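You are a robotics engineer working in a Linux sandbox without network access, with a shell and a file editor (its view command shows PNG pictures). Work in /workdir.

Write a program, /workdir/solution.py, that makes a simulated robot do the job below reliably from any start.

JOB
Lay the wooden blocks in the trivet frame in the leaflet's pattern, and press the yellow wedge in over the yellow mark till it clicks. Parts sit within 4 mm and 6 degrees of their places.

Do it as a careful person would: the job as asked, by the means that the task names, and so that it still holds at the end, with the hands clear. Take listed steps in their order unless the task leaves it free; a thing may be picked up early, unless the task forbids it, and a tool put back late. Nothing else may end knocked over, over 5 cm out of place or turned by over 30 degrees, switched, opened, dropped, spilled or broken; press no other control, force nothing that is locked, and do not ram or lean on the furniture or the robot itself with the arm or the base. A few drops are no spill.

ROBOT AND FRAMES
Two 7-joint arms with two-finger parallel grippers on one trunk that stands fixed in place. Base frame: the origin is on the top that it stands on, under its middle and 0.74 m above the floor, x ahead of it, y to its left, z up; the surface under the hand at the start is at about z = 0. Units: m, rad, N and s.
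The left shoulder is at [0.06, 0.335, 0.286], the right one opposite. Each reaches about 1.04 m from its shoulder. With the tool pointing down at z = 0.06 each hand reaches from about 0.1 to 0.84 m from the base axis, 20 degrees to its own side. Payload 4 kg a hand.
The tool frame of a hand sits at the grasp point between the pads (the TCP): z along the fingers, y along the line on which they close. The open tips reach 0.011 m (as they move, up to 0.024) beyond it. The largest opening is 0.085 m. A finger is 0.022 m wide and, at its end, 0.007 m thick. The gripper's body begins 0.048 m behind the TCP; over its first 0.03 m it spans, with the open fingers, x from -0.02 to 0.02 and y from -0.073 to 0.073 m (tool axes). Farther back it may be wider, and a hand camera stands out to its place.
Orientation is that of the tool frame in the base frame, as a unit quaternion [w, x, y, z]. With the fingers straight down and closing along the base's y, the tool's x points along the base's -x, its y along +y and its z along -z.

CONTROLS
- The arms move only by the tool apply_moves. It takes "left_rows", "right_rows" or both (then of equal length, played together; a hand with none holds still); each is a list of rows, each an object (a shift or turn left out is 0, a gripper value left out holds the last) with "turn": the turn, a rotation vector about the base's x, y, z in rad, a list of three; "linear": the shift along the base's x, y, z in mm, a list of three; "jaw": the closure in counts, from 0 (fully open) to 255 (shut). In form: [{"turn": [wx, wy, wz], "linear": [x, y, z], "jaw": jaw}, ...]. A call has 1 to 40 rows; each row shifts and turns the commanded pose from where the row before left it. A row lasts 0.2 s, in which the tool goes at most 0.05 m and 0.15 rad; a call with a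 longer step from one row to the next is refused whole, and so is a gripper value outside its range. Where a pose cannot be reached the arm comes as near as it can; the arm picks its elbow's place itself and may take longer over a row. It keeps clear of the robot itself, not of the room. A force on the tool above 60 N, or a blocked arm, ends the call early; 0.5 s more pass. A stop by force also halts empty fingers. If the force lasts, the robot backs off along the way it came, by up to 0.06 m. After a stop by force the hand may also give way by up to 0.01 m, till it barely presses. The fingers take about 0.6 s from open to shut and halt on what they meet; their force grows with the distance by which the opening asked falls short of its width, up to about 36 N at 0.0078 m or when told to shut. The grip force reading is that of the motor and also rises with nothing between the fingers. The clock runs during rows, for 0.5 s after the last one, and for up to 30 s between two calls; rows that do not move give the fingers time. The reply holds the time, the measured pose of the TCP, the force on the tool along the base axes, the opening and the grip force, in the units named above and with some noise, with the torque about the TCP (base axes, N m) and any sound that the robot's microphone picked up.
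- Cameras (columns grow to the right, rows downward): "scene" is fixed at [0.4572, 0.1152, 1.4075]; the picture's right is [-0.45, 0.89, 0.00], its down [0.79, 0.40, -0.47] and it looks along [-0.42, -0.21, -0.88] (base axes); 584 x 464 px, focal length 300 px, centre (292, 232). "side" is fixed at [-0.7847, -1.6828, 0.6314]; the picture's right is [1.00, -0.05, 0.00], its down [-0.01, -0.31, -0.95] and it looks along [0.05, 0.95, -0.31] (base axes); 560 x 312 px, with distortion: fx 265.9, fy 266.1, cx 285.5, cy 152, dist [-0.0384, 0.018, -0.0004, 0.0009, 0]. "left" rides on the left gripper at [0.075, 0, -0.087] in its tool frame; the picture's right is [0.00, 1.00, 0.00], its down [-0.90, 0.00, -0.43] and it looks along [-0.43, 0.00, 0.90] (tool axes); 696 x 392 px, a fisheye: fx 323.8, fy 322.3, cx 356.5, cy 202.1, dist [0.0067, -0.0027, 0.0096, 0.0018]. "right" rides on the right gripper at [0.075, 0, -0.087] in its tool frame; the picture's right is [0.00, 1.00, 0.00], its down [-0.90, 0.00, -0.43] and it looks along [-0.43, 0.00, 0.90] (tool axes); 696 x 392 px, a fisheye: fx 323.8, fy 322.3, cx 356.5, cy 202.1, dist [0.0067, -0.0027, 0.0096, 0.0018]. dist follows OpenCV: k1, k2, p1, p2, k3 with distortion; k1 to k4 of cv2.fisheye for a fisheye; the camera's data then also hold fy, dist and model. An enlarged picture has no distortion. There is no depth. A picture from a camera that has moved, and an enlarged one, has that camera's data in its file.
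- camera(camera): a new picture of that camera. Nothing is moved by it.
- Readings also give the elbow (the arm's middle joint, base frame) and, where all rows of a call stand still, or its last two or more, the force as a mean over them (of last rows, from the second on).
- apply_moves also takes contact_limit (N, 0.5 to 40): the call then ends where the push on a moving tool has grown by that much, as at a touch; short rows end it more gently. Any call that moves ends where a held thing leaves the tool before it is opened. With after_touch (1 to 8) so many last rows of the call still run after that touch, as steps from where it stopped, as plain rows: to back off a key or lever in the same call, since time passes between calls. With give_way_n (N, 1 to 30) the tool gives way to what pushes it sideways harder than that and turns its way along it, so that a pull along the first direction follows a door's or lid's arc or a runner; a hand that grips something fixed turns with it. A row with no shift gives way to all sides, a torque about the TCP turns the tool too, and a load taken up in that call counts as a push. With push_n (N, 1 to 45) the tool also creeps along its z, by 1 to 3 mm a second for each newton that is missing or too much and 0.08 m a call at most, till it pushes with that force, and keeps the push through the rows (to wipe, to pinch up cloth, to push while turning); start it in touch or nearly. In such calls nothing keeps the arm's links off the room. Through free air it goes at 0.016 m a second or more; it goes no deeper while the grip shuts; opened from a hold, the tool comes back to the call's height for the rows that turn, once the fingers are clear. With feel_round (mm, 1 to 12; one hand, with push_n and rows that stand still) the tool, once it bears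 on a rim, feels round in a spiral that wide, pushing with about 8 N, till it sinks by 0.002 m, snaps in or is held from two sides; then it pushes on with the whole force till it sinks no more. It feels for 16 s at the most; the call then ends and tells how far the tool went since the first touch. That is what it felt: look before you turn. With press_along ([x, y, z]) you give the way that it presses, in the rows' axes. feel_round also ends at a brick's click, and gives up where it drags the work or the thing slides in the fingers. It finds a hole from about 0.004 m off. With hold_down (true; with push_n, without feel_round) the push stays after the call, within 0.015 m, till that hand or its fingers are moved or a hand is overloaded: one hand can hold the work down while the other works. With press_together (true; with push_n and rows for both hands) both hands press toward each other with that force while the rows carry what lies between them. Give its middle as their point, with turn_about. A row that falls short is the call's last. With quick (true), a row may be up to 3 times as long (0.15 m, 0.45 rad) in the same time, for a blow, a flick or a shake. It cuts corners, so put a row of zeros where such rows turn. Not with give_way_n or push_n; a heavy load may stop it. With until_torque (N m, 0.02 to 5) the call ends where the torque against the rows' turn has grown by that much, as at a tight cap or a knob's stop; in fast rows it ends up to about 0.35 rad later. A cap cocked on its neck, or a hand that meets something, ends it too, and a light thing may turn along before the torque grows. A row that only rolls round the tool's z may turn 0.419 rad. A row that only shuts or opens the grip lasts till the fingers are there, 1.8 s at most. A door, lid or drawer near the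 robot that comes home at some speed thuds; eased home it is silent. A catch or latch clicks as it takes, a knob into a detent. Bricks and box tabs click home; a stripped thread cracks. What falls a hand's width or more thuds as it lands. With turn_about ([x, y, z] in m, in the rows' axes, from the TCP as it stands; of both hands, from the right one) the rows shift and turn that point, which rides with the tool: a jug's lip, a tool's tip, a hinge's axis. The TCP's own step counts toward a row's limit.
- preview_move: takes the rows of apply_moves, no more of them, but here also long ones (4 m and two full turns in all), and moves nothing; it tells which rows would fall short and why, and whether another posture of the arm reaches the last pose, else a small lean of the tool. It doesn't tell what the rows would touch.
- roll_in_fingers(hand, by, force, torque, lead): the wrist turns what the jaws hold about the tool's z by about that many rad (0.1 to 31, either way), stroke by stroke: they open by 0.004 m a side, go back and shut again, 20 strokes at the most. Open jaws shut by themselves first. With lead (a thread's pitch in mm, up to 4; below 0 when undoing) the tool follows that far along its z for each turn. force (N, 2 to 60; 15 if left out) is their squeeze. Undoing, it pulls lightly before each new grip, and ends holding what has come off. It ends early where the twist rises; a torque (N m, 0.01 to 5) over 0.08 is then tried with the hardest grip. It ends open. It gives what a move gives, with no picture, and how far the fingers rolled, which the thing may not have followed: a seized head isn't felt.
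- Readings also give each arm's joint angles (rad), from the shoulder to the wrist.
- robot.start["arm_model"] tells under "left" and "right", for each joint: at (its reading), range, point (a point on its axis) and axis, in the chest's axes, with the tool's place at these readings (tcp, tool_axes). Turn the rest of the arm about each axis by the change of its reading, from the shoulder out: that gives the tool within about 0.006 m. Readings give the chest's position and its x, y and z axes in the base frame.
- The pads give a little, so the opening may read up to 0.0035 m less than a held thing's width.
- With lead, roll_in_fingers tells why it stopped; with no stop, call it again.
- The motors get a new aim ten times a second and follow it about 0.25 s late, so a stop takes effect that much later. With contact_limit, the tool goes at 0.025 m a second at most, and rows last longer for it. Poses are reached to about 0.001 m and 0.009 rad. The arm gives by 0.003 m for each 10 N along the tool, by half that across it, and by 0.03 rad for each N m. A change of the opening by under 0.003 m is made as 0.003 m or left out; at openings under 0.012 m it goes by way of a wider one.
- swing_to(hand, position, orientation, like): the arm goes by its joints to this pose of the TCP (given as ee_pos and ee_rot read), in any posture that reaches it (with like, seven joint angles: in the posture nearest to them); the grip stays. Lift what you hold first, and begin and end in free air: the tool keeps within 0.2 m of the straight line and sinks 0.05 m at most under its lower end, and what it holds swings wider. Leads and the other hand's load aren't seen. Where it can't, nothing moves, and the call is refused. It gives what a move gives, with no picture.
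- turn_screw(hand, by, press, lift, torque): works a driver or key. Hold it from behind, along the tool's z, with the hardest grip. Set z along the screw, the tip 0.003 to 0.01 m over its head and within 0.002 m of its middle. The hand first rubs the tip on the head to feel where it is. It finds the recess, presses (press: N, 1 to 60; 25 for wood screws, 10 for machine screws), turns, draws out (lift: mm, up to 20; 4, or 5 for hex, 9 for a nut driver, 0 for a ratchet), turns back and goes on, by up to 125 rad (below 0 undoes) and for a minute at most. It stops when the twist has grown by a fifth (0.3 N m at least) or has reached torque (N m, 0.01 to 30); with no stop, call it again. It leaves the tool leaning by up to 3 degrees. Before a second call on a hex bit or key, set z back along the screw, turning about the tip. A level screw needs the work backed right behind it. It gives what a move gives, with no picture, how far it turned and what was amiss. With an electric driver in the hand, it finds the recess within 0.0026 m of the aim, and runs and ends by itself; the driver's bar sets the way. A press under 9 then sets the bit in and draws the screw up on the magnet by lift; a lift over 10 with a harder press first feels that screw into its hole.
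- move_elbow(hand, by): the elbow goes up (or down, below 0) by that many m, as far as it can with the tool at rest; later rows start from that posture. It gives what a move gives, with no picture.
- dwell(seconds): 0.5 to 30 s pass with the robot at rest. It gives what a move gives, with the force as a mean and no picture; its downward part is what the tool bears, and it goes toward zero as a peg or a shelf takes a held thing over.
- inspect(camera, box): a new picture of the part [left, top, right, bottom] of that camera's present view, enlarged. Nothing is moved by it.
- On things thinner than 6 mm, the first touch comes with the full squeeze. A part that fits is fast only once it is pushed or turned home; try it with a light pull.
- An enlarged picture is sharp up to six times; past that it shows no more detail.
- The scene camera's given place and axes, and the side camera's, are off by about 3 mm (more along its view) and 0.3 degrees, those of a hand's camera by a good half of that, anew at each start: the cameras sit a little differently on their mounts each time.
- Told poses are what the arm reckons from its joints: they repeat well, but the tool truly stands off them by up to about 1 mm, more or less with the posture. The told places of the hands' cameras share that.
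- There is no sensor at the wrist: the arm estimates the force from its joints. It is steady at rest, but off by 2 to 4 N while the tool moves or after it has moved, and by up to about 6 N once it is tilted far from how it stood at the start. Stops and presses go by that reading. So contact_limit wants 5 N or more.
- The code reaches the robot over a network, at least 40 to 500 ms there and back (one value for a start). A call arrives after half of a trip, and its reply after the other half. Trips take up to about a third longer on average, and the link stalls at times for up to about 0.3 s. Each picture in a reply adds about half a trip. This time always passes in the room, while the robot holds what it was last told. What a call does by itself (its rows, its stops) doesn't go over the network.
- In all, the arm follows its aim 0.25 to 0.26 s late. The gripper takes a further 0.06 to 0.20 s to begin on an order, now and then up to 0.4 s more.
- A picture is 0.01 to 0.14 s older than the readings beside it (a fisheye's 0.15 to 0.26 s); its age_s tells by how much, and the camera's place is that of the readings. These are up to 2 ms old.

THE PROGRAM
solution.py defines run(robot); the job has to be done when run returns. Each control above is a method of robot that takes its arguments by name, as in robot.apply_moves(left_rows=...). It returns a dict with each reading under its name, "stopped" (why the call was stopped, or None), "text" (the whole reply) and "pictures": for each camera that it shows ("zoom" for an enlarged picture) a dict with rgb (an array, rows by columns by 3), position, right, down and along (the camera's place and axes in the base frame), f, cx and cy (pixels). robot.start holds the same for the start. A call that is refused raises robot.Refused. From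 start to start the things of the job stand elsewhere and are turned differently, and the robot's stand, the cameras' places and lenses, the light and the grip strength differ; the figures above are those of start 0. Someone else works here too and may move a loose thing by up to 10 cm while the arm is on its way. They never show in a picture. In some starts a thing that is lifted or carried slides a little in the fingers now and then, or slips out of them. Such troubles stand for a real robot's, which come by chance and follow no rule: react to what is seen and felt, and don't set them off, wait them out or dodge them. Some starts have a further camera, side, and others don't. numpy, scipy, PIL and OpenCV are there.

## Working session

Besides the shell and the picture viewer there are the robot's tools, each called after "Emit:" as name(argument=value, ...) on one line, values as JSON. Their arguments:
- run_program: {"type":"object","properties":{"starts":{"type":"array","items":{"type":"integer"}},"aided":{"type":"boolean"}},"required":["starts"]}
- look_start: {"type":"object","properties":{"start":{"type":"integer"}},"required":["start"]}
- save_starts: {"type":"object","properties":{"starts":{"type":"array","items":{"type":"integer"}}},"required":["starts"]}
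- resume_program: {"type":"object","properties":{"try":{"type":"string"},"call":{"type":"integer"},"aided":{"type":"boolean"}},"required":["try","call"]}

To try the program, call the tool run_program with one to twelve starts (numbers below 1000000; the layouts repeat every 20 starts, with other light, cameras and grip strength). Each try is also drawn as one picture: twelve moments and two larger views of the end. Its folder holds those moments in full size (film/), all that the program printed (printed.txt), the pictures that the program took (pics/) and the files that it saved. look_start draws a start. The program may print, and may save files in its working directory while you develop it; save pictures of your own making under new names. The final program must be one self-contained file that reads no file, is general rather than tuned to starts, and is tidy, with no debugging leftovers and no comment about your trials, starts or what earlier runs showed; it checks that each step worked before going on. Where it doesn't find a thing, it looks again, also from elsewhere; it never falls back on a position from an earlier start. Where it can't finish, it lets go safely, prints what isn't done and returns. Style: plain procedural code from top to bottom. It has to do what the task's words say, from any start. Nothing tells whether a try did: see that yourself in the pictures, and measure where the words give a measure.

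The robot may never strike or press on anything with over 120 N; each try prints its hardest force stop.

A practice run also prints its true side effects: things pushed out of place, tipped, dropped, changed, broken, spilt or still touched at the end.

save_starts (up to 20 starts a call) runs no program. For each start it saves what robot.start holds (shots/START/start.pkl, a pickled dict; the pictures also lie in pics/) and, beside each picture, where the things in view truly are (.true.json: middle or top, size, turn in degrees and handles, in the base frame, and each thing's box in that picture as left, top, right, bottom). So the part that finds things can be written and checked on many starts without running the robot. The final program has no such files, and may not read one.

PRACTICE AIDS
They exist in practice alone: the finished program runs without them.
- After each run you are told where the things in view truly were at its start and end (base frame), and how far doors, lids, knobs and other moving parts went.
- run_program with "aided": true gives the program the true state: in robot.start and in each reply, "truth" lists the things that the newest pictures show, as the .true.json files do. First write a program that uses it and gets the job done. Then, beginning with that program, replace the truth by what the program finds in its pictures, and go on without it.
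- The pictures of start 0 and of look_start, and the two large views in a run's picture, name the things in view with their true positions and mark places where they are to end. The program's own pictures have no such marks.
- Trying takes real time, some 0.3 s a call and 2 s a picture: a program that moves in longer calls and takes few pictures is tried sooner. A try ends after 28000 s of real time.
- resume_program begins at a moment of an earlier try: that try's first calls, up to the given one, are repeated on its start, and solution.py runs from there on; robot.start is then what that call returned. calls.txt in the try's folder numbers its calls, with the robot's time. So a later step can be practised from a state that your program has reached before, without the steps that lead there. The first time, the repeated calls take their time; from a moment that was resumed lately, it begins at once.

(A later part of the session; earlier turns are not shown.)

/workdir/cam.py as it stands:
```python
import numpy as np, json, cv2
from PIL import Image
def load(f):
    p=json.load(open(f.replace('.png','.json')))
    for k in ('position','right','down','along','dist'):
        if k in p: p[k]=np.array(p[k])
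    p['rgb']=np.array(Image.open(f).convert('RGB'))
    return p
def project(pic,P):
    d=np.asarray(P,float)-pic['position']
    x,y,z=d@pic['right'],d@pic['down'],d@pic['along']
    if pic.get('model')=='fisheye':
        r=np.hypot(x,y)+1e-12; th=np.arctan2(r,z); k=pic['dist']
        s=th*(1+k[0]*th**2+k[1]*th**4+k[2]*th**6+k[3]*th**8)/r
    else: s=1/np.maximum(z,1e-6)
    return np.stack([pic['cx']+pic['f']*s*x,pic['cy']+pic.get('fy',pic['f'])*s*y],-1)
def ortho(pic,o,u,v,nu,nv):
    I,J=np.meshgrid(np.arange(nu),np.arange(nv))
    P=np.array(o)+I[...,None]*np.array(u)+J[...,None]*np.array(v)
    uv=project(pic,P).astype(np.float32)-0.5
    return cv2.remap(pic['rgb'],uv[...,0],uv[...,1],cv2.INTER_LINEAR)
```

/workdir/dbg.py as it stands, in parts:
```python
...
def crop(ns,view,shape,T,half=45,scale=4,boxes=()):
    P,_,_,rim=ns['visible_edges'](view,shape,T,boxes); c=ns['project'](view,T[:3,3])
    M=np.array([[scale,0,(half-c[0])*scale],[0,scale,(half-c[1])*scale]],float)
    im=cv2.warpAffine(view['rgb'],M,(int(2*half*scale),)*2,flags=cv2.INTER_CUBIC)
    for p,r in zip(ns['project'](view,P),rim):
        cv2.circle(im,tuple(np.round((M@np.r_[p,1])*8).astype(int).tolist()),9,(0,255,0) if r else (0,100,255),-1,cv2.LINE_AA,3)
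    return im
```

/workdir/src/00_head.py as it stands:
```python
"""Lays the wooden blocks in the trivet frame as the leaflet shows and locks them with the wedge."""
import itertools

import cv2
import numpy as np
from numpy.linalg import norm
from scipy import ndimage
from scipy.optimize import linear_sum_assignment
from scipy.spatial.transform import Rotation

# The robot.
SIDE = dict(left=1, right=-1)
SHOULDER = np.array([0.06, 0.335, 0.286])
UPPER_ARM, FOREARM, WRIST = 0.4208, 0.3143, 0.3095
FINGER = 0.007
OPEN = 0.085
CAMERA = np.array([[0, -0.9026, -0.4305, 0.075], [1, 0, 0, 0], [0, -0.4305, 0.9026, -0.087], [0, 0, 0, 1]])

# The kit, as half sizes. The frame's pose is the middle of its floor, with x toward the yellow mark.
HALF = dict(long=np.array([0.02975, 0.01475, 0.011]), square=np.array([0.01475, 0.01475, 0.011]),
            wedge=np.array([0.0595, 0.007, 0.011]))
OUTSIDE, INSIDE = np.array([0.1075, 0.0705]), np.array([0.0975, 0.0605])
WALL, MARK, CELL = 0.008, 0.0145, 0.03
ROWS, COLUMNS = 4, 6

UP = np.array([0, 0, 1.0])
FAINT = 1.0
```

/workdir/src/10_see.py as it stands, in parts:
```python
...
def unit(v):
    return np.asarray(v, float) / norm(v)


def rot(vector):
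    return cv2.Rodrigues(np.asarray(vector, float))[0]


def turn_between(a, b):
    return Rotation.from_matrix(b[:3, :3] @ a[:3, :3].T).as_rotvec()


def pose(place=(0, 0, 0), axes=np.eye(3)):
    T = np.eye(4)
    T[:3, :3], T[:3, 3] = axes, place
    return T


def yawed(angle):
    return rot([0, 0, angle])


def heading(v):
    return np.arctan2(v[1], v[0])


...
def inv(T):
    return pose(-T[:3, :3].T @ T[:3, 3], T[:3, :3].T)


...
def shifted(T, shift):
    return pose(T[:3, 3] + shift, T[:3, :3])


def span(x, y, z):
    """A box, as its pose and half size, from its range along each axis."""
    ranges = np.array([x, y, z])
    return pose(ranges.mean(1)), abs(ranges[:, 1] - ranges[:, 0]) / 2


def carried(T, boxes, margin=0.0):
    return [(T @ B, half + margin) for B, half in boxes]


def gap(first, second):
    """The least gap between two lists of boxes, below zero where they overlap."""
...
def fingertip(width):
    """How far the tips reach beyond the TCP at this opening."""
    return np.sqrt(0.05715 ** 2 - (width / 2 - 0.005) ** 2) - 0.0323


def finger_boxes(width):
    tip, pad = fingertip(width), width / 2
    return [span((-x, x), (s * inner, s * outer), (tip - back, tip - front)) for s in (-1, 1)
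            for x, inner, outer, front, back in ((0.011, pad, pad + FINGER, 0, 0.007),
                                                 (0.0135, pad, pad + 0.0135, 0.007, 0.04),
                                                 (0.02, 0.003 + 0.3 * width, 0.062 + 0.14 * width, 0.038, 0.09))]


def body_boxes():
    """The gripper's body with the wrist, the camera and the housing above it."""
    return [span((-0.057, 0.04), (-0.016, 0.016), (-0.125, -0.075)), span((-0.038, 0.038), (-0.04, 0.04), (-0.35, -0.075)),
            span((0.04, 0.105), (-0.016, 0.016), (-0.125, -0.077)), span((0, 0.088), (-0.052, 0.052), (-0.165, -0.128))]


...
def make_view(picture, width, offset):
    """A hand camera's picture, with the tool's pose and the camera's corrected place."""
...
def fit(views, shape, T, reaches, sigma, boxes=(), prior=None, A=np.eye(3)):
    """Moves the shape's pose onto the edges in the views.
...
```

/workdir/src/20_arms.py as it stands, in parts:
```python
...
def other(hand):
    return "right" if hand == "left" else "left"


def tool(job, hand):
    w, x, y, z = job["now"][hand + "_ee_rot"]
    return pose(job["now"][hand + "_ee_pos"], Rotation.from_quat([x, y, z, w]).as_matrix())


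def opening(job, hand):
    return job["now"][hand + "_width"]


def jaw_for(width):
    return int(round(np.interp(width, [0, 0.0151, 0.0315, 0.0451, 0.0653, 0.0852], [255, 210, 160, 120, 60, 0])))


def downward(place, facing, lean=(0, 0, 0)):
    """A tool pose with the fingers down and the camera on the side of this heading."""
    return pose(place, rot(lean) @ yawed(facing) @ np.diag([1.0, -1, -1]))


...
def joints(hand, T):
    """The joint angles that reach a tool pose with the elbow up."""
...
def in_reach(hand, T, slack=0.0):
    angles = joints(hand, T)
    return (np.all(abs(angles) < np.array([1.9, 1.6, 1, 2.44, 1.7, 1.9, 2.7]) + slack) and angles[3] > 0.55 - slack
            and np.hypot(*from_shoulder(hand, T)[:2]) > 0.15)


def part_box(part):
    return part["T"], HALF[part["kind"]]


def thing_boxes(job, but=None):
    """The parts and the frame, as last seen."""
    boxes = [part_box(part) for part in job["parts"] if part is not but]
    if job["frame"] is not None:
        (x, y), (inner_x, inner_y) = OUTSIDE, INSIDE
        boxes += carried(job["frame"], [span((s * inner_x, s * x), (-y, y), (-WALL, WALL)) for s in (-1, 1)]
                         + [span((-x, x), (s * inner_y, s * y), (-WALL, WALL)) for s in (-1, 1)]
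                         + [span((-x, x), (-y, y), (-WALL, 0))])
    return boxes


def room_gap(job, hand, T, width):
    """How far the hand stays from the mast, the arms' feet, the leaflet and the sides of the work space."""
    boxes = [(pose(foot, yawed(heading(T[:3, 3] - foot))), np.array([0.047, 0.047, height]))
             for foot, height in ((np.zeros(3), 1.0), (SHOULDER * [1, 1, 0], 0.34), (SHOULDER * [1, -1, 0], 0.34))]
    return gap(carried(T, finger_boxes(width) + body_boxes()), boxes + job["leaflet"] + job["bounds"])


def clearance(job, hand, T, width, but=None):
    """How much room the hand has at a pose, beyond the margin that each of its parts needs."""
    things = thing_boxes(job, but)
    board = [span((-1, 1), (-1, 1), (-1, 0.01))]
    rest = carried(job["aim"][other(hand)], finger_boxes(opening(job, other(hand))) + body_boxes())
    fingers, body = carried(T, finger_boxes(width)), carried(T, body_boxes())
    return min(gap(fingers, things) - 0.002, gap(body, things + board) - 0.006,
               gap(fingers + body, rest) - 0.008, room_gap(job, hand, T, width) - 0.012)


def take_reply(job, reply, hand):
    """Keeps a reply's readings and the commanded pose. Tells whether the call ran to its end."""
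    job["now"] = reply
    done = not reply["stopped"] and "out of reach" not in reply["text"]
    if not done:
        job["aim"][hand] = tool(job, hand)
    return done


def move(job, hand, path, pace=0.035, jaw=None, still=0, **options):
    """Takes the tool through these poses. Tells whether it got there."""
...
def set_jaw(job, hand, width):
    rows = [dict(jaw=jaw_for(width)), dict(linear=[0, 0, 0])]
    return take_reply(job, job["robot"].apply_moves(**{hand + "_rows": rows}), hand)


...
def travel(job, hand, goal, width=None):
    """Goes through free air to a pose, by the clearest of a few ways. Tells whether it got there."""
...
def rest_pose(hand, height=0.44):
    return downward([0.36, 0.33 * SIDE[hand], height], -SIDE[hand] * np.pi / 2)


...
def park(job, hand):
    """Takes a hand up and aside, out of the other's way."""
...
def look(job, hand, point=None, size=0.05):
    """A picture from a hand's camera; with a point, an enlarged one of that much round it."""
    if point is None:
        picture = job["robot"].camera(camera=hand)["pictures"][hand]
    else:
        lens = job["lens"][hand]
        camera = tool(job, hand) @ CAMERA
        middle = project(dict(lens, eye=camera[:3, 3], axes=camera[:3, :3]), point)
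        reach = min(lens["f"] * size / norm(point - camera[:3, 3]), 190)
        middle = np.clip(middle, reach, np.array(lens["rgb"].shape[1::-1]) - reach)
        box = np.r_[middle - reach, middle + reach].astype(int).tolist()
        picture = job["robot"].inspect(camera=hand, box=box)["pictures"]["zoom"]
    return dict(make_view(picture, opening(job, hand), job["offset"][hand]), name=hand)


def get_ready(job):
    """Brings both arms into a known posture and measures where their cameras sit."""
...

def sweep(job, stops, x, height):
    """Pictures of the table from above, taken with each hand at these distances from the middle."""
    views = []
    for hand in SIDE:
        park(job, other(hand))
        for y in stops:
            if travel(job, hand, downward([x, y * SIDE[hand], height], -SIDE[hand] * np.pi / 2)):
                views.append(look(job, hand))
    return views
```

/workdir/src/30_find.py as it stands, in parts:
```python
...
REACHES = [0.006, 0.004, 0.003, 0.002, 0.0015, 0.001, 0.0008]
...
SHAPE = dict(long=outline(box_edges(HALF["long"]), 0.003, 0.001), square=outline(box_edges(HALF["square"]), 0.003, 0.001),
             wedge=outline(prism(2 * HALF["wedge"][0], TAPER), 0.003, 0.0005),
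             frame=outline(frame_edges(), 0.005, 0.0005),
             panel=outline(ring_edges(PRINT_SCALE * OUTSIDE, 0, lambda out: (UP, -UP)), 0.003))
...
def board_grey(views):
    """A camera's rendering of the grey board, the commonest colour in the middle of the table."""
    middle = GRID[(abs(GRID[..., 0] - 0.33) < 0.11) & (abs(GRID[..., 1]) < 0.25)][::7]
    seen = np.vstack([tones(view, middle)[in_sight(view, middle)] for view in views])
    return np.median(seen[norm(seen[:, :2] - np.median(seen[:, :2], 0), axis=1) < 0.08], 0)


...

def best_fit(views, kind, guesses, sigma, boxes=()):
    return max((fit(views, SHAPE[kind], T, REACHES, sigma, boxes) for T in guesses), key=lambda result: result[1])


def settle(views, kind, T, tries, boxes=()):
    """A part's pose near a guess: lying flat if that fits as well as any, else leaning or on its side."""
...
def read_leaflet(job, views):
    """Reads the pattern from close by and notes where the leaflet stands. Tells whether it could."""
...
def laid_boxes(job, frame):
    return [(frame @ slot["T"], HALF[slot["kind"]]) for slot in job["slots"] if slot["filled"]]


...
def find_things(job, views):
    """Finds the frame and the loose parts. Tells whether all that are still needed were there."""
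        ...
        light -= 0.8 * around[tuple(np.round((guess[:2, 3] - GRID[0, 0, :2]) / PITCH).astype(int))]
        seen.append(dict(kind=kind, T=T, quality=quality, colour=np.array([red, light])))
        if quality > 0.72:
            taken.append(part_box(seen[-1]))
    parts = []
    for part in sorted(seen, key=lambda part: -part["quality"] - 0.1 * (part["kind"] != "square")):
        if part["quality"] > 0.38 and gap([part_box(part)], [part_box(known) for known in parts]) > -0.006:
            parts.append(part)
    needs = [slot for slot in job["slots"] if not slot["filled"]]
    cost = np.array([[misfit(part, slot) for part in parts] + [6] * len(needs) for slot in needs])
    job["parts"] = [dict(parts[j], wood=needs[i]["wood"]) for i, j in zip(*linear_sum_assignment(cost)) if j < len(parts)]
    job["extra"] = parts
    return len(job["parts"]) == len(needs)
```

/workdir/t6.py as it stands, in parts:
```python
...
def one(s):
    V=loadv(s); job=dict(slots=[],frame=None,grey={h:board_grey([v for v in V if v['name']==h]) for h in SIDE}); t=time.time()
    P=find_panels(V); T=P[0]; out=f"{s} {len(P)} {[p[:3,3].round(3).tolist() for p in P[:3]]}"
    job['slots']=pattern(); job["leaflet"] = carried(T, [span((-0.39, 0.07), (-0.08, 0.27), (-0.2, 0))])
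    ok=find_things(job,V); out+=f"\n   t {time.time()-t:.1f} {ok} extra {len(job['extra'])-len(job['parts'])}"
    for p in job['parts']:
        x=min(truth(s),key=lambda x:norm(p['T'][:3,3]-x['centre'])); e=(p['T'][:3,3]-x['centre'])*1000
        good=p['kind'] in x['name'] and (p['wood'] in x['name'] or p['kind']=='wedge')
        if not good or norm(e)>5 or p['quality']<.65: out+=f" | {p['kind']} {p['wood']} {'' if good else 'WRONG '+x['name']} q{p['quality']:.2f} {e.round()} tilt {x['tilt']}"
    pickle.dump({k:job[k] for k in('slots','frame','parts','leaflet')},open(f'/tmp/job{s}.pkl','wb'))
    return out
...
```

```bash
cd /workdir && python - <<'E'
s=open('src/30_find.py').read()
s=s.replace('''def best_fit(views, kind, guesses, sigma, boxes=()):
    return max((fit(views, SHAPE[kind], T, REACHES, sigma, boxes) for T in guesses), key=lambda result: result[1])''','''def best_fit(views, kind, guesses, sigma, boxes=(), reaches=REACHES, **options):
    return max((fit(views, SHAPE[kind], T, reaches, sigma, boxes, **options) for T in guesses), key=lambda result: result[1])''')
s=s.replace('''    job["extra"] = parts\n''','')
s=s.replace('''    needs = [slot for slot in job["slots"] if not slot["filled"]]
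''','''    needs = [slot for slot in job["slots"] if not slot["filled"]]
    for held in filter(None, job["held"].values()):
        needs.pop([(slot["kind"], slot["wood"]) for slot in needs].index((held["kind"], held["wood"])))
    if not needs:
        job["parts"] = []
        return True
''')
s+='''def survey(job):
    """Looks over the table, from lower down and elsewhere while something is missing."""
    views = []
    for stops, x, height in (((0.46, 0.33, 0.19, 0.05), 0.31, 0.31), ((0.5, 0.39, 0.28, 0.17, 0.06), 0.37, 0.2),
                             ((0.23, 0.13, 0.03), 0.25, 0.2)):
        views += sweep(job, stops, x, height)
        for hand in SIDE:
            if hand not in job["grey"]:
                job["grey"][hand] = board_grey([view for view in views if view["name"] == hand])
        if (job["slots"] or read_leaflet(job, views)) and find_things(job, views):
            break
    if not job["slots"] or job["frame"] is None:
        raise RuntimeError("the leaflet's pattern or the frame was not found")
    job["level"] += [T[:3, 3] for T in [job["frame"]] + [part["T"] for part in job["parts"]]
                     if T[2, 2] > 0.99 and abs(T[2, 3] - job["frame"][2, 3] - 0.002) < 0.004]
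    debug("survey", len(views), len(job["parts"]), job["frame"][:3, 3], parts=job["parts"], frame=job["frame"], slots=job["slots"])  # DEBUG


'''
open('src/30_find.py','w').write(s)
s=open('src/20_arms.py').read()
s=s.replace('''def sweep(job, stops, x, height):
    """Pictures of the table from above, taken with each hand at these distances from the middle."""
    views = []
    for hand in SIDE:
        park(job, other(hand))
        for y in stops:
''','''def sweep(job, stops, x, height):
    """Pictures of the table from above, taken with each hand at these distances from the middle."""
    views = []
    for hand in SIDE:
        park(job, other(hand))
        for y in stops:
''').replace("downward([x, y * SIDE[hand], height], -SIDE[hand] * np.pi / 2)):","downward([x, y * SIDE[hand], height], -SIDE[hand] * np.pi / 2),\n                      None if job[\"held\"][hand] else OPEN):")
s=s.replace('''        boxes += carried(job["frame"], [span((s * inner_x''','''        boxes += laid_boxes(job, job["frame"])
        boxes += carried(job["frame"], [span((s * inner_x''')
s=s.replace('''    job["now"] = reply
''','''    job["now"] = reply
    if reply["stopped"] or "out of reach" in reply["text"] or "sound" in reply["text"]: debug("reply", hand, reply["stopped"], [l for l in reply["text"].split("\\n") if "reach" in l or "sound" in l])  # DEBUG
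''')
s=s.replace('''    return dict(make_view(picture, opening''','''    debug_picture(job, hand, picture)  # DEBUG
    return dict(make_view(picture, opening''')
open('src/20_arms.py','w').write(s)
E
cat > src/40_handle.py <<'E'
# ---------------------------------------------------------------- picking up and putting down

HOVER = 0.05
LEANS = (0, 0.3, -0.3, 0.55, -0.55, 0.8, -0.8)


def symmetries(kind):
    """The turns that leave a part looking the same."""
    flips = [np.eye(3)] + [rot([np.pi, 0, 0])] * (kind != "wedge")
    return [pose(axes=yawed(k * np.pi / 2) @ flip) for k in range(0, 4, 1 if kind == "square" else 2) for flip in flips]


def backed(T, distance):
    return T @ pose([0, 0, -distance])


def grip_on(part, top, closing, depth, lean=0.0, along=0.0):
    """The tool pose and width for fingers that come from the part's top direction and shut along another."""
    half = HALF[part["kind"]]
    width, z = 2 * abs(closing) @ half, rot(lean * closing) @ -top
    tip = np.array([along, 0, 0]) - z * (abs(top) @ half - depth + 0.011 * np.sin(abs(lean))) / np.cos(lean)
    return part["T"] @ pose(tip - z * fingertip(width), np.column_stack([np.cross(closing, z), closing, z])), width


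def grips(part):
    """The ways to take a part from above: tool pose, width and lean."""
    x, y, z = np.eye(3)
    if part["kind"] != "wedge":
        ways = [(s * z, closing, 0.014 if lean else 0.007, lean, 0) for s in (1, -1) for closing in (x, y) for lean in LEANS]
    elif part["T"][2, 2] > 0.7:
        ways = [(z, y, 0.012 if lean else 0.005, lean, along) for lean in LEANS[:5] for along in (0, 0.025, -0.025)]
    else:
        ways = [(top, closing, depth, lean, along) for top, closing, depth in ((y, z, 0.011), (-y, z, 0.011), (-z, y, 0.015))
                for lean in LEANS[:3] for along in (0.042, -0.042) if part["T"][2, :3] @ top > 0.5]
    found = [(*grip_on(part, top, s * closing, depth, lean, along), abs(lean) + 4 * abs(along))
             for top, closing, depth, lean, along in ways for s in (1, -1)]
    return [grip for grip in found if grip[0][2, 2] < -0.62]


def lowest(boxes):
    return min(T[2, 3] - abs(T[2, :3]) @ half for T, half in boxes)


def room_at(job, hand, part, T, width):
    """How far the fingers can open round a part that rests here; zero if the hand cannot get at it."""
    poses = [T, backed(T, HOVER), shifted(T, HOVER * UP)]
    if not all(in_reach(hand, P) for P in poses) or lowest(carried(T, finger_boxes(width))) < lowest([part_box(part)]) + 0.002:
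        return 0
    for wide in (width + 0.018, width + 0.009):
        if all(clearance(job, hand, P, w, part, alone=True) > 0 for P, w in ((T, wide), (T, width), (backed(T, 0.02), wide), (poses[1], wide))):
            return wide
    return 0


def ways_in(job, hand, slot, held):
    """The poses in the frame at which this hand can lay a part that it holds so."""
    ways = []
    for S in symmetries(slot["kind"]):
        T = slot["T"] @ S @ inv(held)
        reach = 0 if slot["kind"] == "wedge" else HALF[slot["kind"]][0] + 0.025
        stops = [(job["frame"] @ shifted(T, shift), width) for shift, width in
                 (([0, 0, 0], 0.065), ([0.012, 0, HOVER], 0.065), ([reach, 0, 0], 0))]
        if T[2, 2] < -0.98 and abs(T[0, 1]) > 0.98 and all(in_reach(hand, P) and room_gap(job, hand, P, w) > 0.014 for P, w in stops):
            ways.append(slot["T"] @ S)
    return ways


def best_grip(job, parts, slot):
    """The easiest way to take one of these parts, best of all so that it can go straight into its slot."""
    best = dict(cost=np.inf)
    for part, hand in itertools.product(parts, SIDE):
        for T, width, awkward in grips(part):
            cost = (2 * awkward + 0.1 * norm(turn_between(job["aim"][hand], T)) + 0.3 * norm(T[:3, 3] - job["aim"][hand][:3, 3])
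                    + 0.5 * (hand != job["busy"]) + 2 * max(0.8 - part["quality"], 0))
            wide = cost < best["cost"] and room_at(job, hand, part, T, width)
            if wide:
                if part["kind"] == "wedge" and part["T"][2, 2] < 0.7:
                    held = inv(grip_on(part, UP, np.eye(3)[1], 0.005)[0]) @ part["T"]
                    direct = ways_in(job, other(hand), slot, held)
                else:
                    direct = slot["kind"] == part["kind"] and ways_in(job, hand, slot, inv(T) @ part["T"])
                cost += 3 * (not direct) + 0.7 * (wide < width + 0.015)
                if cost < best["cost"]:
                    best = dict(cost=cost, part=part, hand=hand, T=T, width=width, wide=wide, direct=bool(direct))
    return best if "part" in best else None


def use(job, hand):
    """Makes room for this hand."""
    park(job, other(hand))
    if abs(np.array(job["now"][hand + "_joint angles"]) - joints(hand, job["aim"][hand]))[2] > 0.6 and not job["held"][hand]:
        park(job, hand)
    job["busy"] = hand


def examine(job, hand, part, above, wide):
    """Measures a part's pose from two close views, the last from the pose above it. Tells whether it is there."""
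    steps = [(0.13, 0), (0.08, 0)] * (part["kind"] == "wedge") + [(0.05, 0), (0, 0.06), (0, -0.06), (-0.05, 0)]
    aside = [above @ pose([x, y, -0.01]) for x, y in steps]
    aside = [T for T in aside if in_reach(hand, T) and clearance(job, hand, T, OPEN) > 0.005]
    views = [look(job, hand, part["T"][:3, 3], HALF[part["kind"]][0] + 0.03)
             for T in aside[:1] + [above] if travel(job, hand, T, wide)]
    if not views:
        return False
    near = [part_box(each) for each in job["parts"] if each is not part and norm(each["T"][:3, 3] - part["T"][:3, 3]) < 0.1]
    T, quality = settle(views, part["kind"], part["T"], 32, near + laid_boxes(job, job["frame"]))
    debug("examine", part["kind"], part["wood"], hand, T[:3, 3], T[2, :3], quality, (T - part["T"])[:3, 3] * 1000, T=T, guess=part["T"])  # DEBUG
    if quality > 0.55:
        part.update(T=T, quality=quality)
    return quality > 0.55


def holds(job, hand):
    """Whether the fingers are still shut on their part; forgets the part if not."""
    held = job["held"][hand]
    if held and not -0.005 < opening(job, hand) - held["width"] < 0.002:
        debug("lost", hand, opening(job, hand))  # DEBUG
        job["held"][hand] = None
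    return job["held"][hand] is not None


def close_on(job, hand, part, T, width, wide):
    """Goes in on a part from just above and grips it. Backs out again if that fails."""
    if move(job, hand, [T], 0.01, jaw_for(wide), contact_limit=8) or norm((tool(job, hand) - T)[:3, 3]) < 0.002:
        set_jaw(job, hand, 0)
        held = inv(tool(job, hand)) @ part["T"]
        held[1, 3] = 0
        job["held"][hand] = dict(part, T=held, width=width)
        debug("grip", opening(job, hand), (tool(job, hand) - T)[:3, 3] * 1000)  # DEBUG
        if holds(job, hand):
            return True
        set_jaw(job, hand, wide)
    move(job, hand, [backed(T, HOVER)], 0.02)
    return False


def pick(job, parts, slot):
    """Takes up one of these parts. Returns the hand that holds it, or None."""
    grip = best_grip(job, parts, slot)
    for _ in range(3):
        if not grip:
            return None
        hand, part = grip["hand"], grip["part"]
        debug("plan", hand, part["kind"], part["wood"], grip["cost"], grip["direct"], grip["T"][:3, 2])  # DEBUG
        use(job, hand)
        if not examine(job, hand, part, backed(grip["T"], HOVER), grip["wide"]):
            return None
        grip = best_grip(job, [part], slot)
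        if grip and grip["hand"] == hand:
            break
        grip = best_grip(job, parts, slot)
    else:
        return None
    T = grip["T"]
    if not travel(job, hand, backed(T, HOVER), grip["wide"]) or not close_on(job, hand, part, T, grip["width"], grip["wide"]):
        return None
    job["parts"] = [each for each in job["parts"] if each is not part]
    move(job, hand, [shifted(T, 0.01 * UP)], 0.006) and move(job, hand, [shifted(T, HOVER * UP)], 0.02)
    return hand if holds(job, hand) else None


def see_held(job, hand, view):
    """Measures how the part sits in the fingers. Tells whether it was seen there."""
    held, axes = job["held"][hand], view["tool"][:3, :3]
    middle = pose([0, 0, fingertip(held["width"]) - 0.003])
    guesses = [view["tool"] @ shifted(middle, slide) @ pose(axes=rot([0, turn, 0])) @ inv(middle) @ held["T"]
               for slide, turn in (([0, 0, 0], 0), ([0.005, 0, 0], 0), ([-0.005, 0, 0], 0), ([0, 0, 0.003], 0),
                                   ([0, 0, 0], 0.2), ([0, 0, 0], -0.2))]
    T, quality = best_fit([view], held["kind"], guesses, [0.001, 0.0003, 0.0005, 0.005, 0.03, 0.005], reaches=REACHES[1:], A=axes)
    debug("held", quality, (inv(view["tool"]) @ T - held["T"])[:3, 3] * 1000, np.degrees(turn_between(held["T"], inv(view["tool"]) @ T)), T=T)  # DEBUG
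    if quality > 0.5:
        held["T"] = inv(view["tool"]) @ T
    return quality > 0.5


def let_go(job, hand, room):
    held = job["held"][hand]
    set_jaw(job, hand, held["width"] + room)
    job["held"][hand] = None
    return dict(held, T=tool(job, hand) @ held["T"])


def free_places(job, hand, slot):
    """Tool poses that put the held part down on a free spot of the board, the most useful first."""
    held = job["held"][hand]
    level = np.array(job["level"])
    spots = {tuple(np.round((0.4 * (a + b) + 0.2 * level.mean(0))[:2] / 0.02)) for a in level for b in level}
    middle = np.array([0.36, job["frame"][1, 3] / 2])
    up = -inv(held["T"])[:3, 2]
    axis = 2 if held["kind"] != "wedge" or up[2] > 0.5 else 1
    resting = np.eye(3)[np.roll([0, 1, 2], 2 - axis)] * [[1], [np.sign(up[axis])], [np.sign(up[axis])]]
    height = job["frame"][2, 3] - 0.009 + HALF[held["kind"]][axis]
    things, second_best = thing_boxes(job), []
    for spot in sorted(0.02 * np.array(list(spots)), key=lambda spot: norm(spot - middle)):
        for angle in np.arange(8) * np.pi / 4:
            part = dict(held, T=pose([*spot, height], yawed(angle) @ resting))
            T = part["T"] @ inv(held["T"])
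            if gap([part_box(part)], things) > 0.025 and room_at(job, hand, part, T, held["width"]):
                grip = best_grip(job, [part], slot)
                if grip and grip["direct"]:
                    return [T] + second_best
                second_best.append(T)
        if len(second_best) > 30:
            break
    return second_best


def put_aside(job, hand, slot):
    """Sets the held part down flat on the board, where it can be taken up in a better way."""
    for T in free_places(job, hand, slot)[:4]:
        if travel(job, hand, shifted(T, HOVER * UP)) and holds(job, hand):
            place = T @ job["held"][hand]["T"]
            see_held(job, hand, look(job, hand))
            T = place @ inv(job["held"][hand]["T"])
            move(job, hand, [shifted(T, 0.01 * UP)], 0.01, contact_limit=8) and move(job, hand, [shifted(T, -0.002 * UP)], 0.003, contact_limit=6)
            job["parts"].append(let_go(job, hand, 0.012))
            debug("aside", job["parts"][-1]["T"][:3, 3])  # DEBUG
            return move(job, hand, [backed(job["aim"][hand], HOVER)], 0.015)
    return False


def hand_over(job, giver):
    """Turns the wedge a quarter round its length by passing it to the other hand. Returns the hand that has it."""
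    taker, held = other(giver), job["held"][giver]
    x, y, z = np.eye(3)
    lying = abs(held["T"][1, 2]) > 0.7
    top, closing, depth = (z, y, 0.005) if lying else (y, z, 0.011)
    along = -0.02 * np.sign(inv(held["T"])[0, 3])
    toward_giver, toward_taker = unit([0, SIDE[giver], 1]), unit([0, SIDE[taker], 1])
    back = -np.sign(held["T"][2, :3] @ closing) * closing
    axes = (np.column_stack([np.cross(toward_giver, toward_taker), toward_giver, toward_taker])
            @ np.array([np.cross(back, top), back, top]))
    for place, s in itertools.product(([0.38, 0, 0.085], [0.38, 0.08, 0.085], [0.38, -0.08, 0.085], [0.32, 0, 0.1]), (1, -1)):
        part = dict(held, T=pose(place, axes))
        offer, (T, width) = part["T"] @ inv(held["T"]), grip_on(part, top, s * closing, depth, 0, along)
        if all(in_reach(hand, P) and in_reach(hand, backed(P, 0.07)) and clearance(job, hand, P, 0.04, alone=True) > 0
               for hand, P in ((giver, offer), (taker, T))) and (T[:3, 0] @ part["T"][:3, 0]) * along > 0:
            break
    else:
        return giver
    if not (travel(job, giver, offer) and holds(job, giver) and travel(job, taker, backed(T, HOVER), width + 0.02)):
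        return giver
    guess = tool(job, giver) @ held["T"]
    fingers = carried(tool(job, giver), finger_boxes(held["width"]), 0.002)
    views = [look(job, taker)]
    part["T"], quality = best_fit(views, "wedge", [guess], [0.002] * 3 + [0.02, 0.1, 0.1], fingers)
    debug("offer", quality, (part["T"] - guess)[:3, 3] * 1000, np.degrees(turn_between(guess, part["T"])), T=part["T"])  # DEBUG
    T, width = grip_on(part, top, s * closing, depth, 0, along)
    if quality < 0.5 or not (move(job, taker, [backed(T, HOVER / 2)], 0.015) and close_on(job, taker, part, T, width, width + 0.02)):
        park(job, taker)
        return giver
    let_go(job, giver, 0.014)
    move(job, giver, [backed(job["aim"][giver], 0.07)], 0.015)
    use(job, taker)
    return taker


E
cat > src/50_lay.py <<'E'
# ---------------------------------------------------------------- laying

SHORT = 0.0125


def see_frame(job, view, boxes):
    """Measures the frame's pose anew from close by. Tells whether it is where it was thought to be."""
    T, quality = best_fit([view], "frame", [job["frame"]], [0.005, 0.005, 0.0005, 0.003, 0.003, 0.1],
                          boxes + laid_boxes(job, job["frame"]))
    debug("frame", quality, (T - job["frame"])[:3, 3] * 1000, np.degrees(turn_between(job["frame"], T)), T=T)  # DEBUG
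    if quality > 0.5:
        job["frame"] = T
    return quality > 0.5


def set_in(job, hand, slot):
    """Sets the held part down in the frame, a block a finger's thickness short of its place. Tells whether it did."""
    held, is_wedge = job["held"][hand], slot["kind"] == "wedge"
    short, aside = (0, 0) if is_wedge else (SHORT, -0.004)
    ways = ways_in(job, hand, slot, held["T"])
    place = min(ways, key=lambda P: abs(joints(hand, job["frame"] @ P @ inv(held["T"]))[6] - job["now"][hand + "_joint angles"][6]))

    def tool_at(y, z):
        return job["frame"] @ shifted(place, [short, y, z]) @ inv(held["T"])

    if not (travel(job, hand, tool_at(aside, HOVER)) and holds(job, hand)):
        return False
    view = look(job, hand)
    if not see_held(job, hand, view) or not see_frame(job, view, [(view["tool"] @ held["T"], HALF[held["kind"]] + 0.001)]):
        return False
    depth = (job["frame"] @ place)[2, 3] + HALF[held["kind"]][2] - lowest(carried(tool_at(0, 0), finger_boxes(held["width"])))
    low = depth + 0.0005 if is_wedge else max(0.001, depth - 0.006)
    if is_wedge:
        stops = [(0, low)]
    elif slot["row"] < ROWS - 1:
        stops = [(aside, low), (0.0005, low)]
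    else:
        stops = [(aside, WALL + 0.002), (0.0015, WALL + 0.002), (0, WALL + 0.002), (0, low)]
    down = move(job, hand, [tool_at(aside, 0.028)], 0.015, still=1) and move(job, hand, [tool_at(*stop) for stop in stops], 0.004, still=1, contact_limit=7)
    left = (tool(job, hand) - tool_at(*stops[-1]))[:3, 3]
    debug("down", depth * 1000, down, left @ job["frame"][:3, :3] * 1000)  # DEBUG
    if not holds(job, hand):
        return False
    if norm(left) > 0.003:
        move(job, hand, [tool_at(aside, HOVER)], 0.015)
        return False
    let_go(job, hand, 0.006)
    return move(job, hand, [shifted(job["aim"][hand], (depth + 0.007) * UP)], 0.01)


def fingertips_at(job, hand, point, across):
    """The tool pose, turned least from the present one, with the shut tips at a point of the frame and shutting along a way."""
    poses = [job["frame"] @ downward(point + fingertip(0) * UP, heading(across) + s * np.pi / 2) for s in (1, -1)]
    return min(poses, key=lambda T: norm(turn_between(job["aim"][hand], T)) + 10 * (not in_reach(hand, T, 0.1)))


def push(job, hand, end, way, distance):
    """Slides a part with the side of the shut fingers, which begin that far before the point where they end."""
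    T = fingertips_at(job, hand, end - FINGER * way - 0.005 * UP, way)
    way = job["frame"][:3, :3] @ way
    start = shifted(T, -(distance + 0.005) * way)
    if not in_reach(hand, start, 0.1) or room_gap(job, hand, start, 0) < 0.008:
        return False
    if opening(job, hand) > 0.005:
        move(job, hand, [shifted(start, 0.018 * UP)], 0.02, 255, still=3)
    else:
        travel(job, hand, shifted(start, 0.018 * UP))
    done = move(job, hand, [start, T], 0.004, still=1, contact_limit=8)
    debug("push", done, (tool(job, hand) - T)[:3, 3] @ job["frame"][:3, :3] * 1000, opening(job, hand))  # DEBUG
    clear = shifted(job["aim"][hand], -0.002 * way)
    return move(job, hand, [clear, shifted(clear, 0.015 * UP)], 0.008) and done


def see_slot(job, hand, slot):
    """The pose, in the frame, of the part at a slot as seen from above it; None if it is not there."""
    above = fingertips_at(job, hand, slot["T"][:3, 3] + [0, 0, 0.011 + HOVER], np.eye(3)[0])
    travel(job, hand, above)
    view, half = look(job, hand), HALF[slot["kind"]]
    if not see_frame(job, view, [(job["frame"] @ slot["T"], half + 0.002)]):
        return None
    others = [(job["frame"] @ each["T"], HALF[each["kind"]] - 0.001) for each in job["slots"] if each["filled"] and each is not slot]
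    shifts = [[0, 0, 0], [0, 0, 0.006]] + [[0.006, 0, 0], [SHORT, 0, 0], [SHORT, 0, 0.005]] * (slot["kind"] != "wedge")
    T, quality = best_fit([view], slot["kind"], [job["frame"] @ shifted(slot["T"], shift) for shift in shifts],
                          [0.003, 0.003, 0.0003, 0.02, 0.02, 0.1], others, REACHES[2:])
    T = inv(job["frame"]) @ T
    debug("slot", quality, (T - slot["T"])[:3, 3] * 1000, np.degrees(turn_between(slot["T"], T)), T=job["frame"] @ T)  # DEBUG
    return T if quality > 0.5 else None


def bring_home(job, hand, slot):
    """Pushes a block along its row into its place and corrects it till it is seen there."""
    x, y, z = np.eye(3)
    half, middle = HALF[slot["kind"]], slot["T"][:3, 3]
    push(job, hand, middle + half * (x + z), -x, SHORT)
    for _ in range(4):
        T = see_slot(job, hand, slot)
        if T is None:
            return False
        off, turn = T[:3, 3] - middle, turn_between(slot["T"], T)
        if abs(off).max() < 0.0025 and norm(turn) < np.radians(3.5):
            return True
        if off[2] > 0.003:
            return False
        if off[0] > 0.002:
            push(job, hand, middle + half * (x + z) + off * y, -x, off[0] + 0.002)
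        else:
            push(job, hand, middle + half * (z - y), y, max(-off[1], 0) + 0.003)
    return False


def press_wedge(job, hand, slot):
    """Presses the wedge down till it clicks."""
    set_jaw(job, hand, 0)
    T = see_slot(job, hand, slot)
    if T is None:
        return False
    top = fingertips_at(job, hand, slot["T"][:3, 3] + [0.002, 0, HALF["wedge"][2]], np.eye(3)[0])
    travel(job, hand, shifted(top, 0.012 * UP))
    for k in range(24):  # DEBUG
        move(job, hand, [shifted(job["aim"][hand], -0.001 * UP)], 0.001, still=2)  # DEBUG
        debug("press", (tool(job, hand) - top)[2, 3] * 1000, job["now"][hand + "_contact_force"])  # DEBUG
        if abs(job["now"][hand + "_contact_force"][2]) > 35: break  # DEBUG
    move(job, hand, [shifted(top, 0.02 * UP)], 0.004)
    see_slot(job, hand, slot)
    return True


def fill(job, slot):
    """Gets the right part into a slot, whatever happens on the way."""
    for attempt in range(10):
        hand = next((hand for hand in SIDE if holds(job, hand)), None)
        if not hand:
            hand = pick(job, [part for part in job["parts"] if (part["kind"], part["wood"]) == (slot["kind"], slot["wood"])], slot)
        if not hand:
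            survey(job)
            continue
        if slot["kind"] == "wedge" and job["held"][hand]["T"][2, 2] > -0.5:
            hand = hand_over(job, hand)
        if not holds(job, hand):
            survey(job)
        elif not ways_in(job, hand, slot, job["held"][hand]["T"]):
            put_aside(job, hand, slot)
        elif set_in(job, hand, slot) and (press_wedge if slot["kind"] == "wedge" else bring_home)(job, hand, slot):
            slot["filled"] = True
            return True
        else:
            raise RuntimeError("laying failed")  # DEBUG
            survey(job)
    return False


def run(robot):
    job = dict(robot=robot, now=robot.start, lens=robot.start["pictures"], aim={}, busy=None, held=dict.fromkeys(SIDE),
               offset={hand: np.zeros(3) for hand in SIDE}, grey={}, slots=[], parts=[], frame=None, level=[], leaflet=[],
               bounds=[span((-1, 1), (0.5, 1), (0, 1))])
    debug_start(job)  # DEBUG
    try:
        get_ready(job)
        survey(job)
        for slot in job["slots"]:
            if not fill(job, slot):
                raise RuntimeError(f"the {slot['wood']} {slot['kind']} could not be laid")
    except (RuntimeError, robot.Refused) as trouble:
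        print("Not finished:", trouble)
    for hand in SIDE:
        park(job, hand)
    debug_end(job)  # DEBUG
E
python - <<'E'
s=open('/workdir/src/20_arms.py').read()
s=s.replace("def clearance(job, hand, T, width, but=None):","def clearance(job, hand, T, width, but=None, alone=False):")
s=s.replace('''    rest = carried(job["aim"][other(hand)], finger_boxes(opening(job, other(hand))) + body_boxes())''','''    rest = [] if alone else carried(job["aim"][other(hand)], finger_boxes(opening(job, other(hand))) + body_boxes())''')
open('/workdir/src/20_arms.py','w').write(s)
E
cat > src/05_debug.py <<'E'
import pickle
DBG = dict(job=None, n=0)
def debug_start(job):
    DBG.update(job=job, n=0, log=open("log.txt", "w"), data=open("data.pkl", "wb"))
    np.set_printoptions(precision=3, suppress=True, linewidth=200)
def debug(tag, *values, **data):
    if DBG["job"] is None: return
    def show(v):
        if isinstance(v, (float, np.floating)): return "%.3g" % v
        if isinstance(v, np.ndarray): return "[" + " ".join(("%.1f" if abs(v).max() > 1.001 else "%.3f") % x for x in v.ravel()) + "]"
        return str(v)
    print("%.0f p%d" % (DBG["job"]["now"]["clock"], DBG["n"]), tag, *map(show, values), file=DBG["log"], flush=True)
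    pickle.dump(dict(data, tag=tag, n=DBG["n"]), DBG["data"]); DBG["data"].flush()
def debug_picture(job, hand, picture):
    DBG["n"] += 1
    pickle.dump(dict(tag="picture", n=DBG["n"], hand=hand, width=job["now"][hand + "_width"], offset=job["offset"][hand],
                     position=picture["position"], filled=sum(s["filled"] for s in job["slots"]), q=job["now"][hand + "_joint angles"]), DBG["data"]); DBG["data"].flush()
def debug_end(job):
    print("filled", sum(s["filled"] for s in job["slots"]), "pictures", DBG["n"])


E
cat > build.sh <<'E'
#!/bin/bash
cd /workdir
if [ "$1" = final ]; then cat src/00_head.py src/10_see.py src/20_arms.py src/30_find.py src/40_handle.py src/50_lay.py | grep -v '# DEBUG' > solution.py
else cat src/00_head.py src/05_debug.py src/10_see.py src/20_arms.py src/30_find.py src/40_handle.py src/50_lay.py > solution.py; fi
python -m pyflakes solution.py 2>/dev/null; python -c "import solution"; wc -l solution.py
E
chmod +x build.sh; ./build.sh
cat > t8.py <<'E'
from solution import *
import pickle,time
np.set_printoptions(precision=2,suppress=True,linewidth=150)
for s in (0,2,5,9,12,15,16,17):
    job=pickle.load(open(f'/tmp/job{s}.pkl','rb'))
    job.update(now=dict(left_width=.085,right_width=.085),aim={h:rest_pose(h) for h in SIDE},busy=None,held=dict.fromkeys(SIDE),bounds=[span((-1, 1), (0.5, 1), (0, 1))])
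    job["level"] = [T[:3, 3] for T in [job["frame"]] + [part["T"] for part in job["parts"]] if T[2, 2] > 0.99 and abs(T[2, 3] - job["frame"][2, 3] - 0.002) < 0.004]
    out=[];t=time.time()
    for slot in job['slots']:
        c=[p for p in job['parts'] if (p['kind'],p['wood'])==(slot['kind'],slot['wood'])]
        g=best_grip(job,c,slot)
        if not g: out.append('NONE'+str([p['T'][:3,3] for p in c])); job['parts']=[p for p in job['parts'] if p is not c[0]]; continue
        job['parts']=[p for p in job['parts'] if p is not g['part']]; job['busy']=g['hand']; o=g['hand'][0]
        if not g['direct']:
            job['held'][g['hand']]=dict(g['part'],T=inv(g['T'])@g['part']['T'],width=g['width']); F=free_places(job,g['hand'],slot)
            o+='(tilt %d'%np.degrees(np.arccos(-g['T'][2,2]))
            if F:
                g2=best_grip(job,[dict(g['part'],T=F[0]@job['held'][g['hand']]['T'])],slot); o+=' %s %s)'%(F[0][:2,3],g2 and (g2['hand'][0],g2['direct']))
            else: o+=' NOPLACE)'
            job['held']=dict.fromkeys(SIDE)
        slot['filled']=True; out.append(o)
    print(s,'%.1f'%(time.time()-t),*out)
E
python t8.py
```

```text
1201 solution.py
0 1.1 r r r r r r(tilt 0 [0.38 0.08] ('r', True)) l l l(tilt 17 [0.38 0.09] ('l', True)) l r r l l(tilt 6 [0.45 0.02] ('l', True)) l
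2 1.4 l l l r(tilt 7 [ 0.36 -0.1 ] ('l', True)) l r(tilt 0 [ 0.36 -0.1 ] ('l', True)) NONE[array([ 0.15, -0.38,  0.01])] l r(tilt 0 [ 0.36 -0.1 ] ('l', True)) l l r(tilt 0 [ 0.36 -0.1 ] ('l', True)) r l(tilt 17 [ 0.36 -0.09] ('l', True)) l
5 1.1 r r r r r r r(tilt 31 [ 0.43 -0.04] ('r', True)) r r l l r l l(tilt 31 [ 0.42 -0.05] ('l', True)) r
9 1.2 r r r r r l l(tilt 17 [ 0.33 -0.1 ] ('l', True)) l l(tilt 17 [ 0.32 -0.09] ('l', True)) l r r r r(tilt 0 [ 0.42 -0.08] ('r', True)) r
12 1.0 r r r l l l l(tilt 45 [0.38 0.12] ('l', True)) r r(tilt 17 [0.37 0.16] ('r', True)) r r(tilt 31 [ 0.37 -0.07] ('r', True)) l l l(tilt 5 [0.36 0.17] ('l', True)) l
15 13.8 l l l r(tilt 0 [0.4  0.02] ('r', False)) r l r(tilt 31 [0.4  0.01] ('r', True)) r(tilt 0 [0.4  0.02] ('r', False)) l l r r l r(tilt 17 [ 0.39 -0.02] ('r', True)) r
16 0.7 r r r r(tilt 31 [ 0.45 -0.11] ('r', True)) r r l(tilt 51 [ 0.45 -0.04] ('l', True)) l l l l l l l(tilt 31 [ 0.47 -0.03] ('l', True)) r
17 1.3 r r r r(tilt 31 [0.41 0.03] ('r', True)) l r NONE[array([0.12, 0.39, 0.01])] r r r r(tilt 17 [0.4  0.01] ('r', True)) r(tilt 17 [0.41 0.02] ('r', True)) l r(tilt 31 [0.39 0.02] ('r', True)) NONE[array([ 0.33, -0.03,  0.02])]
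```

```bash
cd /workdir && cat > m3.py <<'E'
from cam import *
import pickle
from PIL import Image, ImageDraw
ims=[]
d=pickle.load(open('runs/008_start15/survey.pkl','rb'))['views']
for p,x,y0 in ((load('runs/007_start5/pics/026_left.png'),0.0,0),(d[2],0.0,0),(d[0],0.06,.335)):
    r=0.0007
    im=ortho(p,[x,y0-0.12,0.33],[0,r,0],[0,0,-r],350,520)
    im=(255*(im/255.)**0.6).astype(np.uint8)
    I=Image.fromarray(im); D=ImageDraw.Draw(I)
    for k in range(-10,11,2):
        u=(0.12+k*0.01)/r; D.line([(u,0),(u,550)],fill=(0,120,255)); D.text((u+2,2),str(k*10),fill=(255,0,0))
    for k in range(-2,33,4):
        v=(0.33-k*0.01)/r; D.line([(0,v),(550,v)],fill=(0,120,255)); D.text((2,v+2),str(k*10),fill=(255,0,0))
    ims.append(np.array(I))
ims.append(np.array(Image.open('start0/pics/000_side.png').convert('RGB').crop((330,40,470,222)).resize((400,520),Image.BICUBIC)))
Image.fromarray(np.hstack(ims)).save('pics/a.jpg',quality=90)
E
python m3.py
```

```text
(no output)
```

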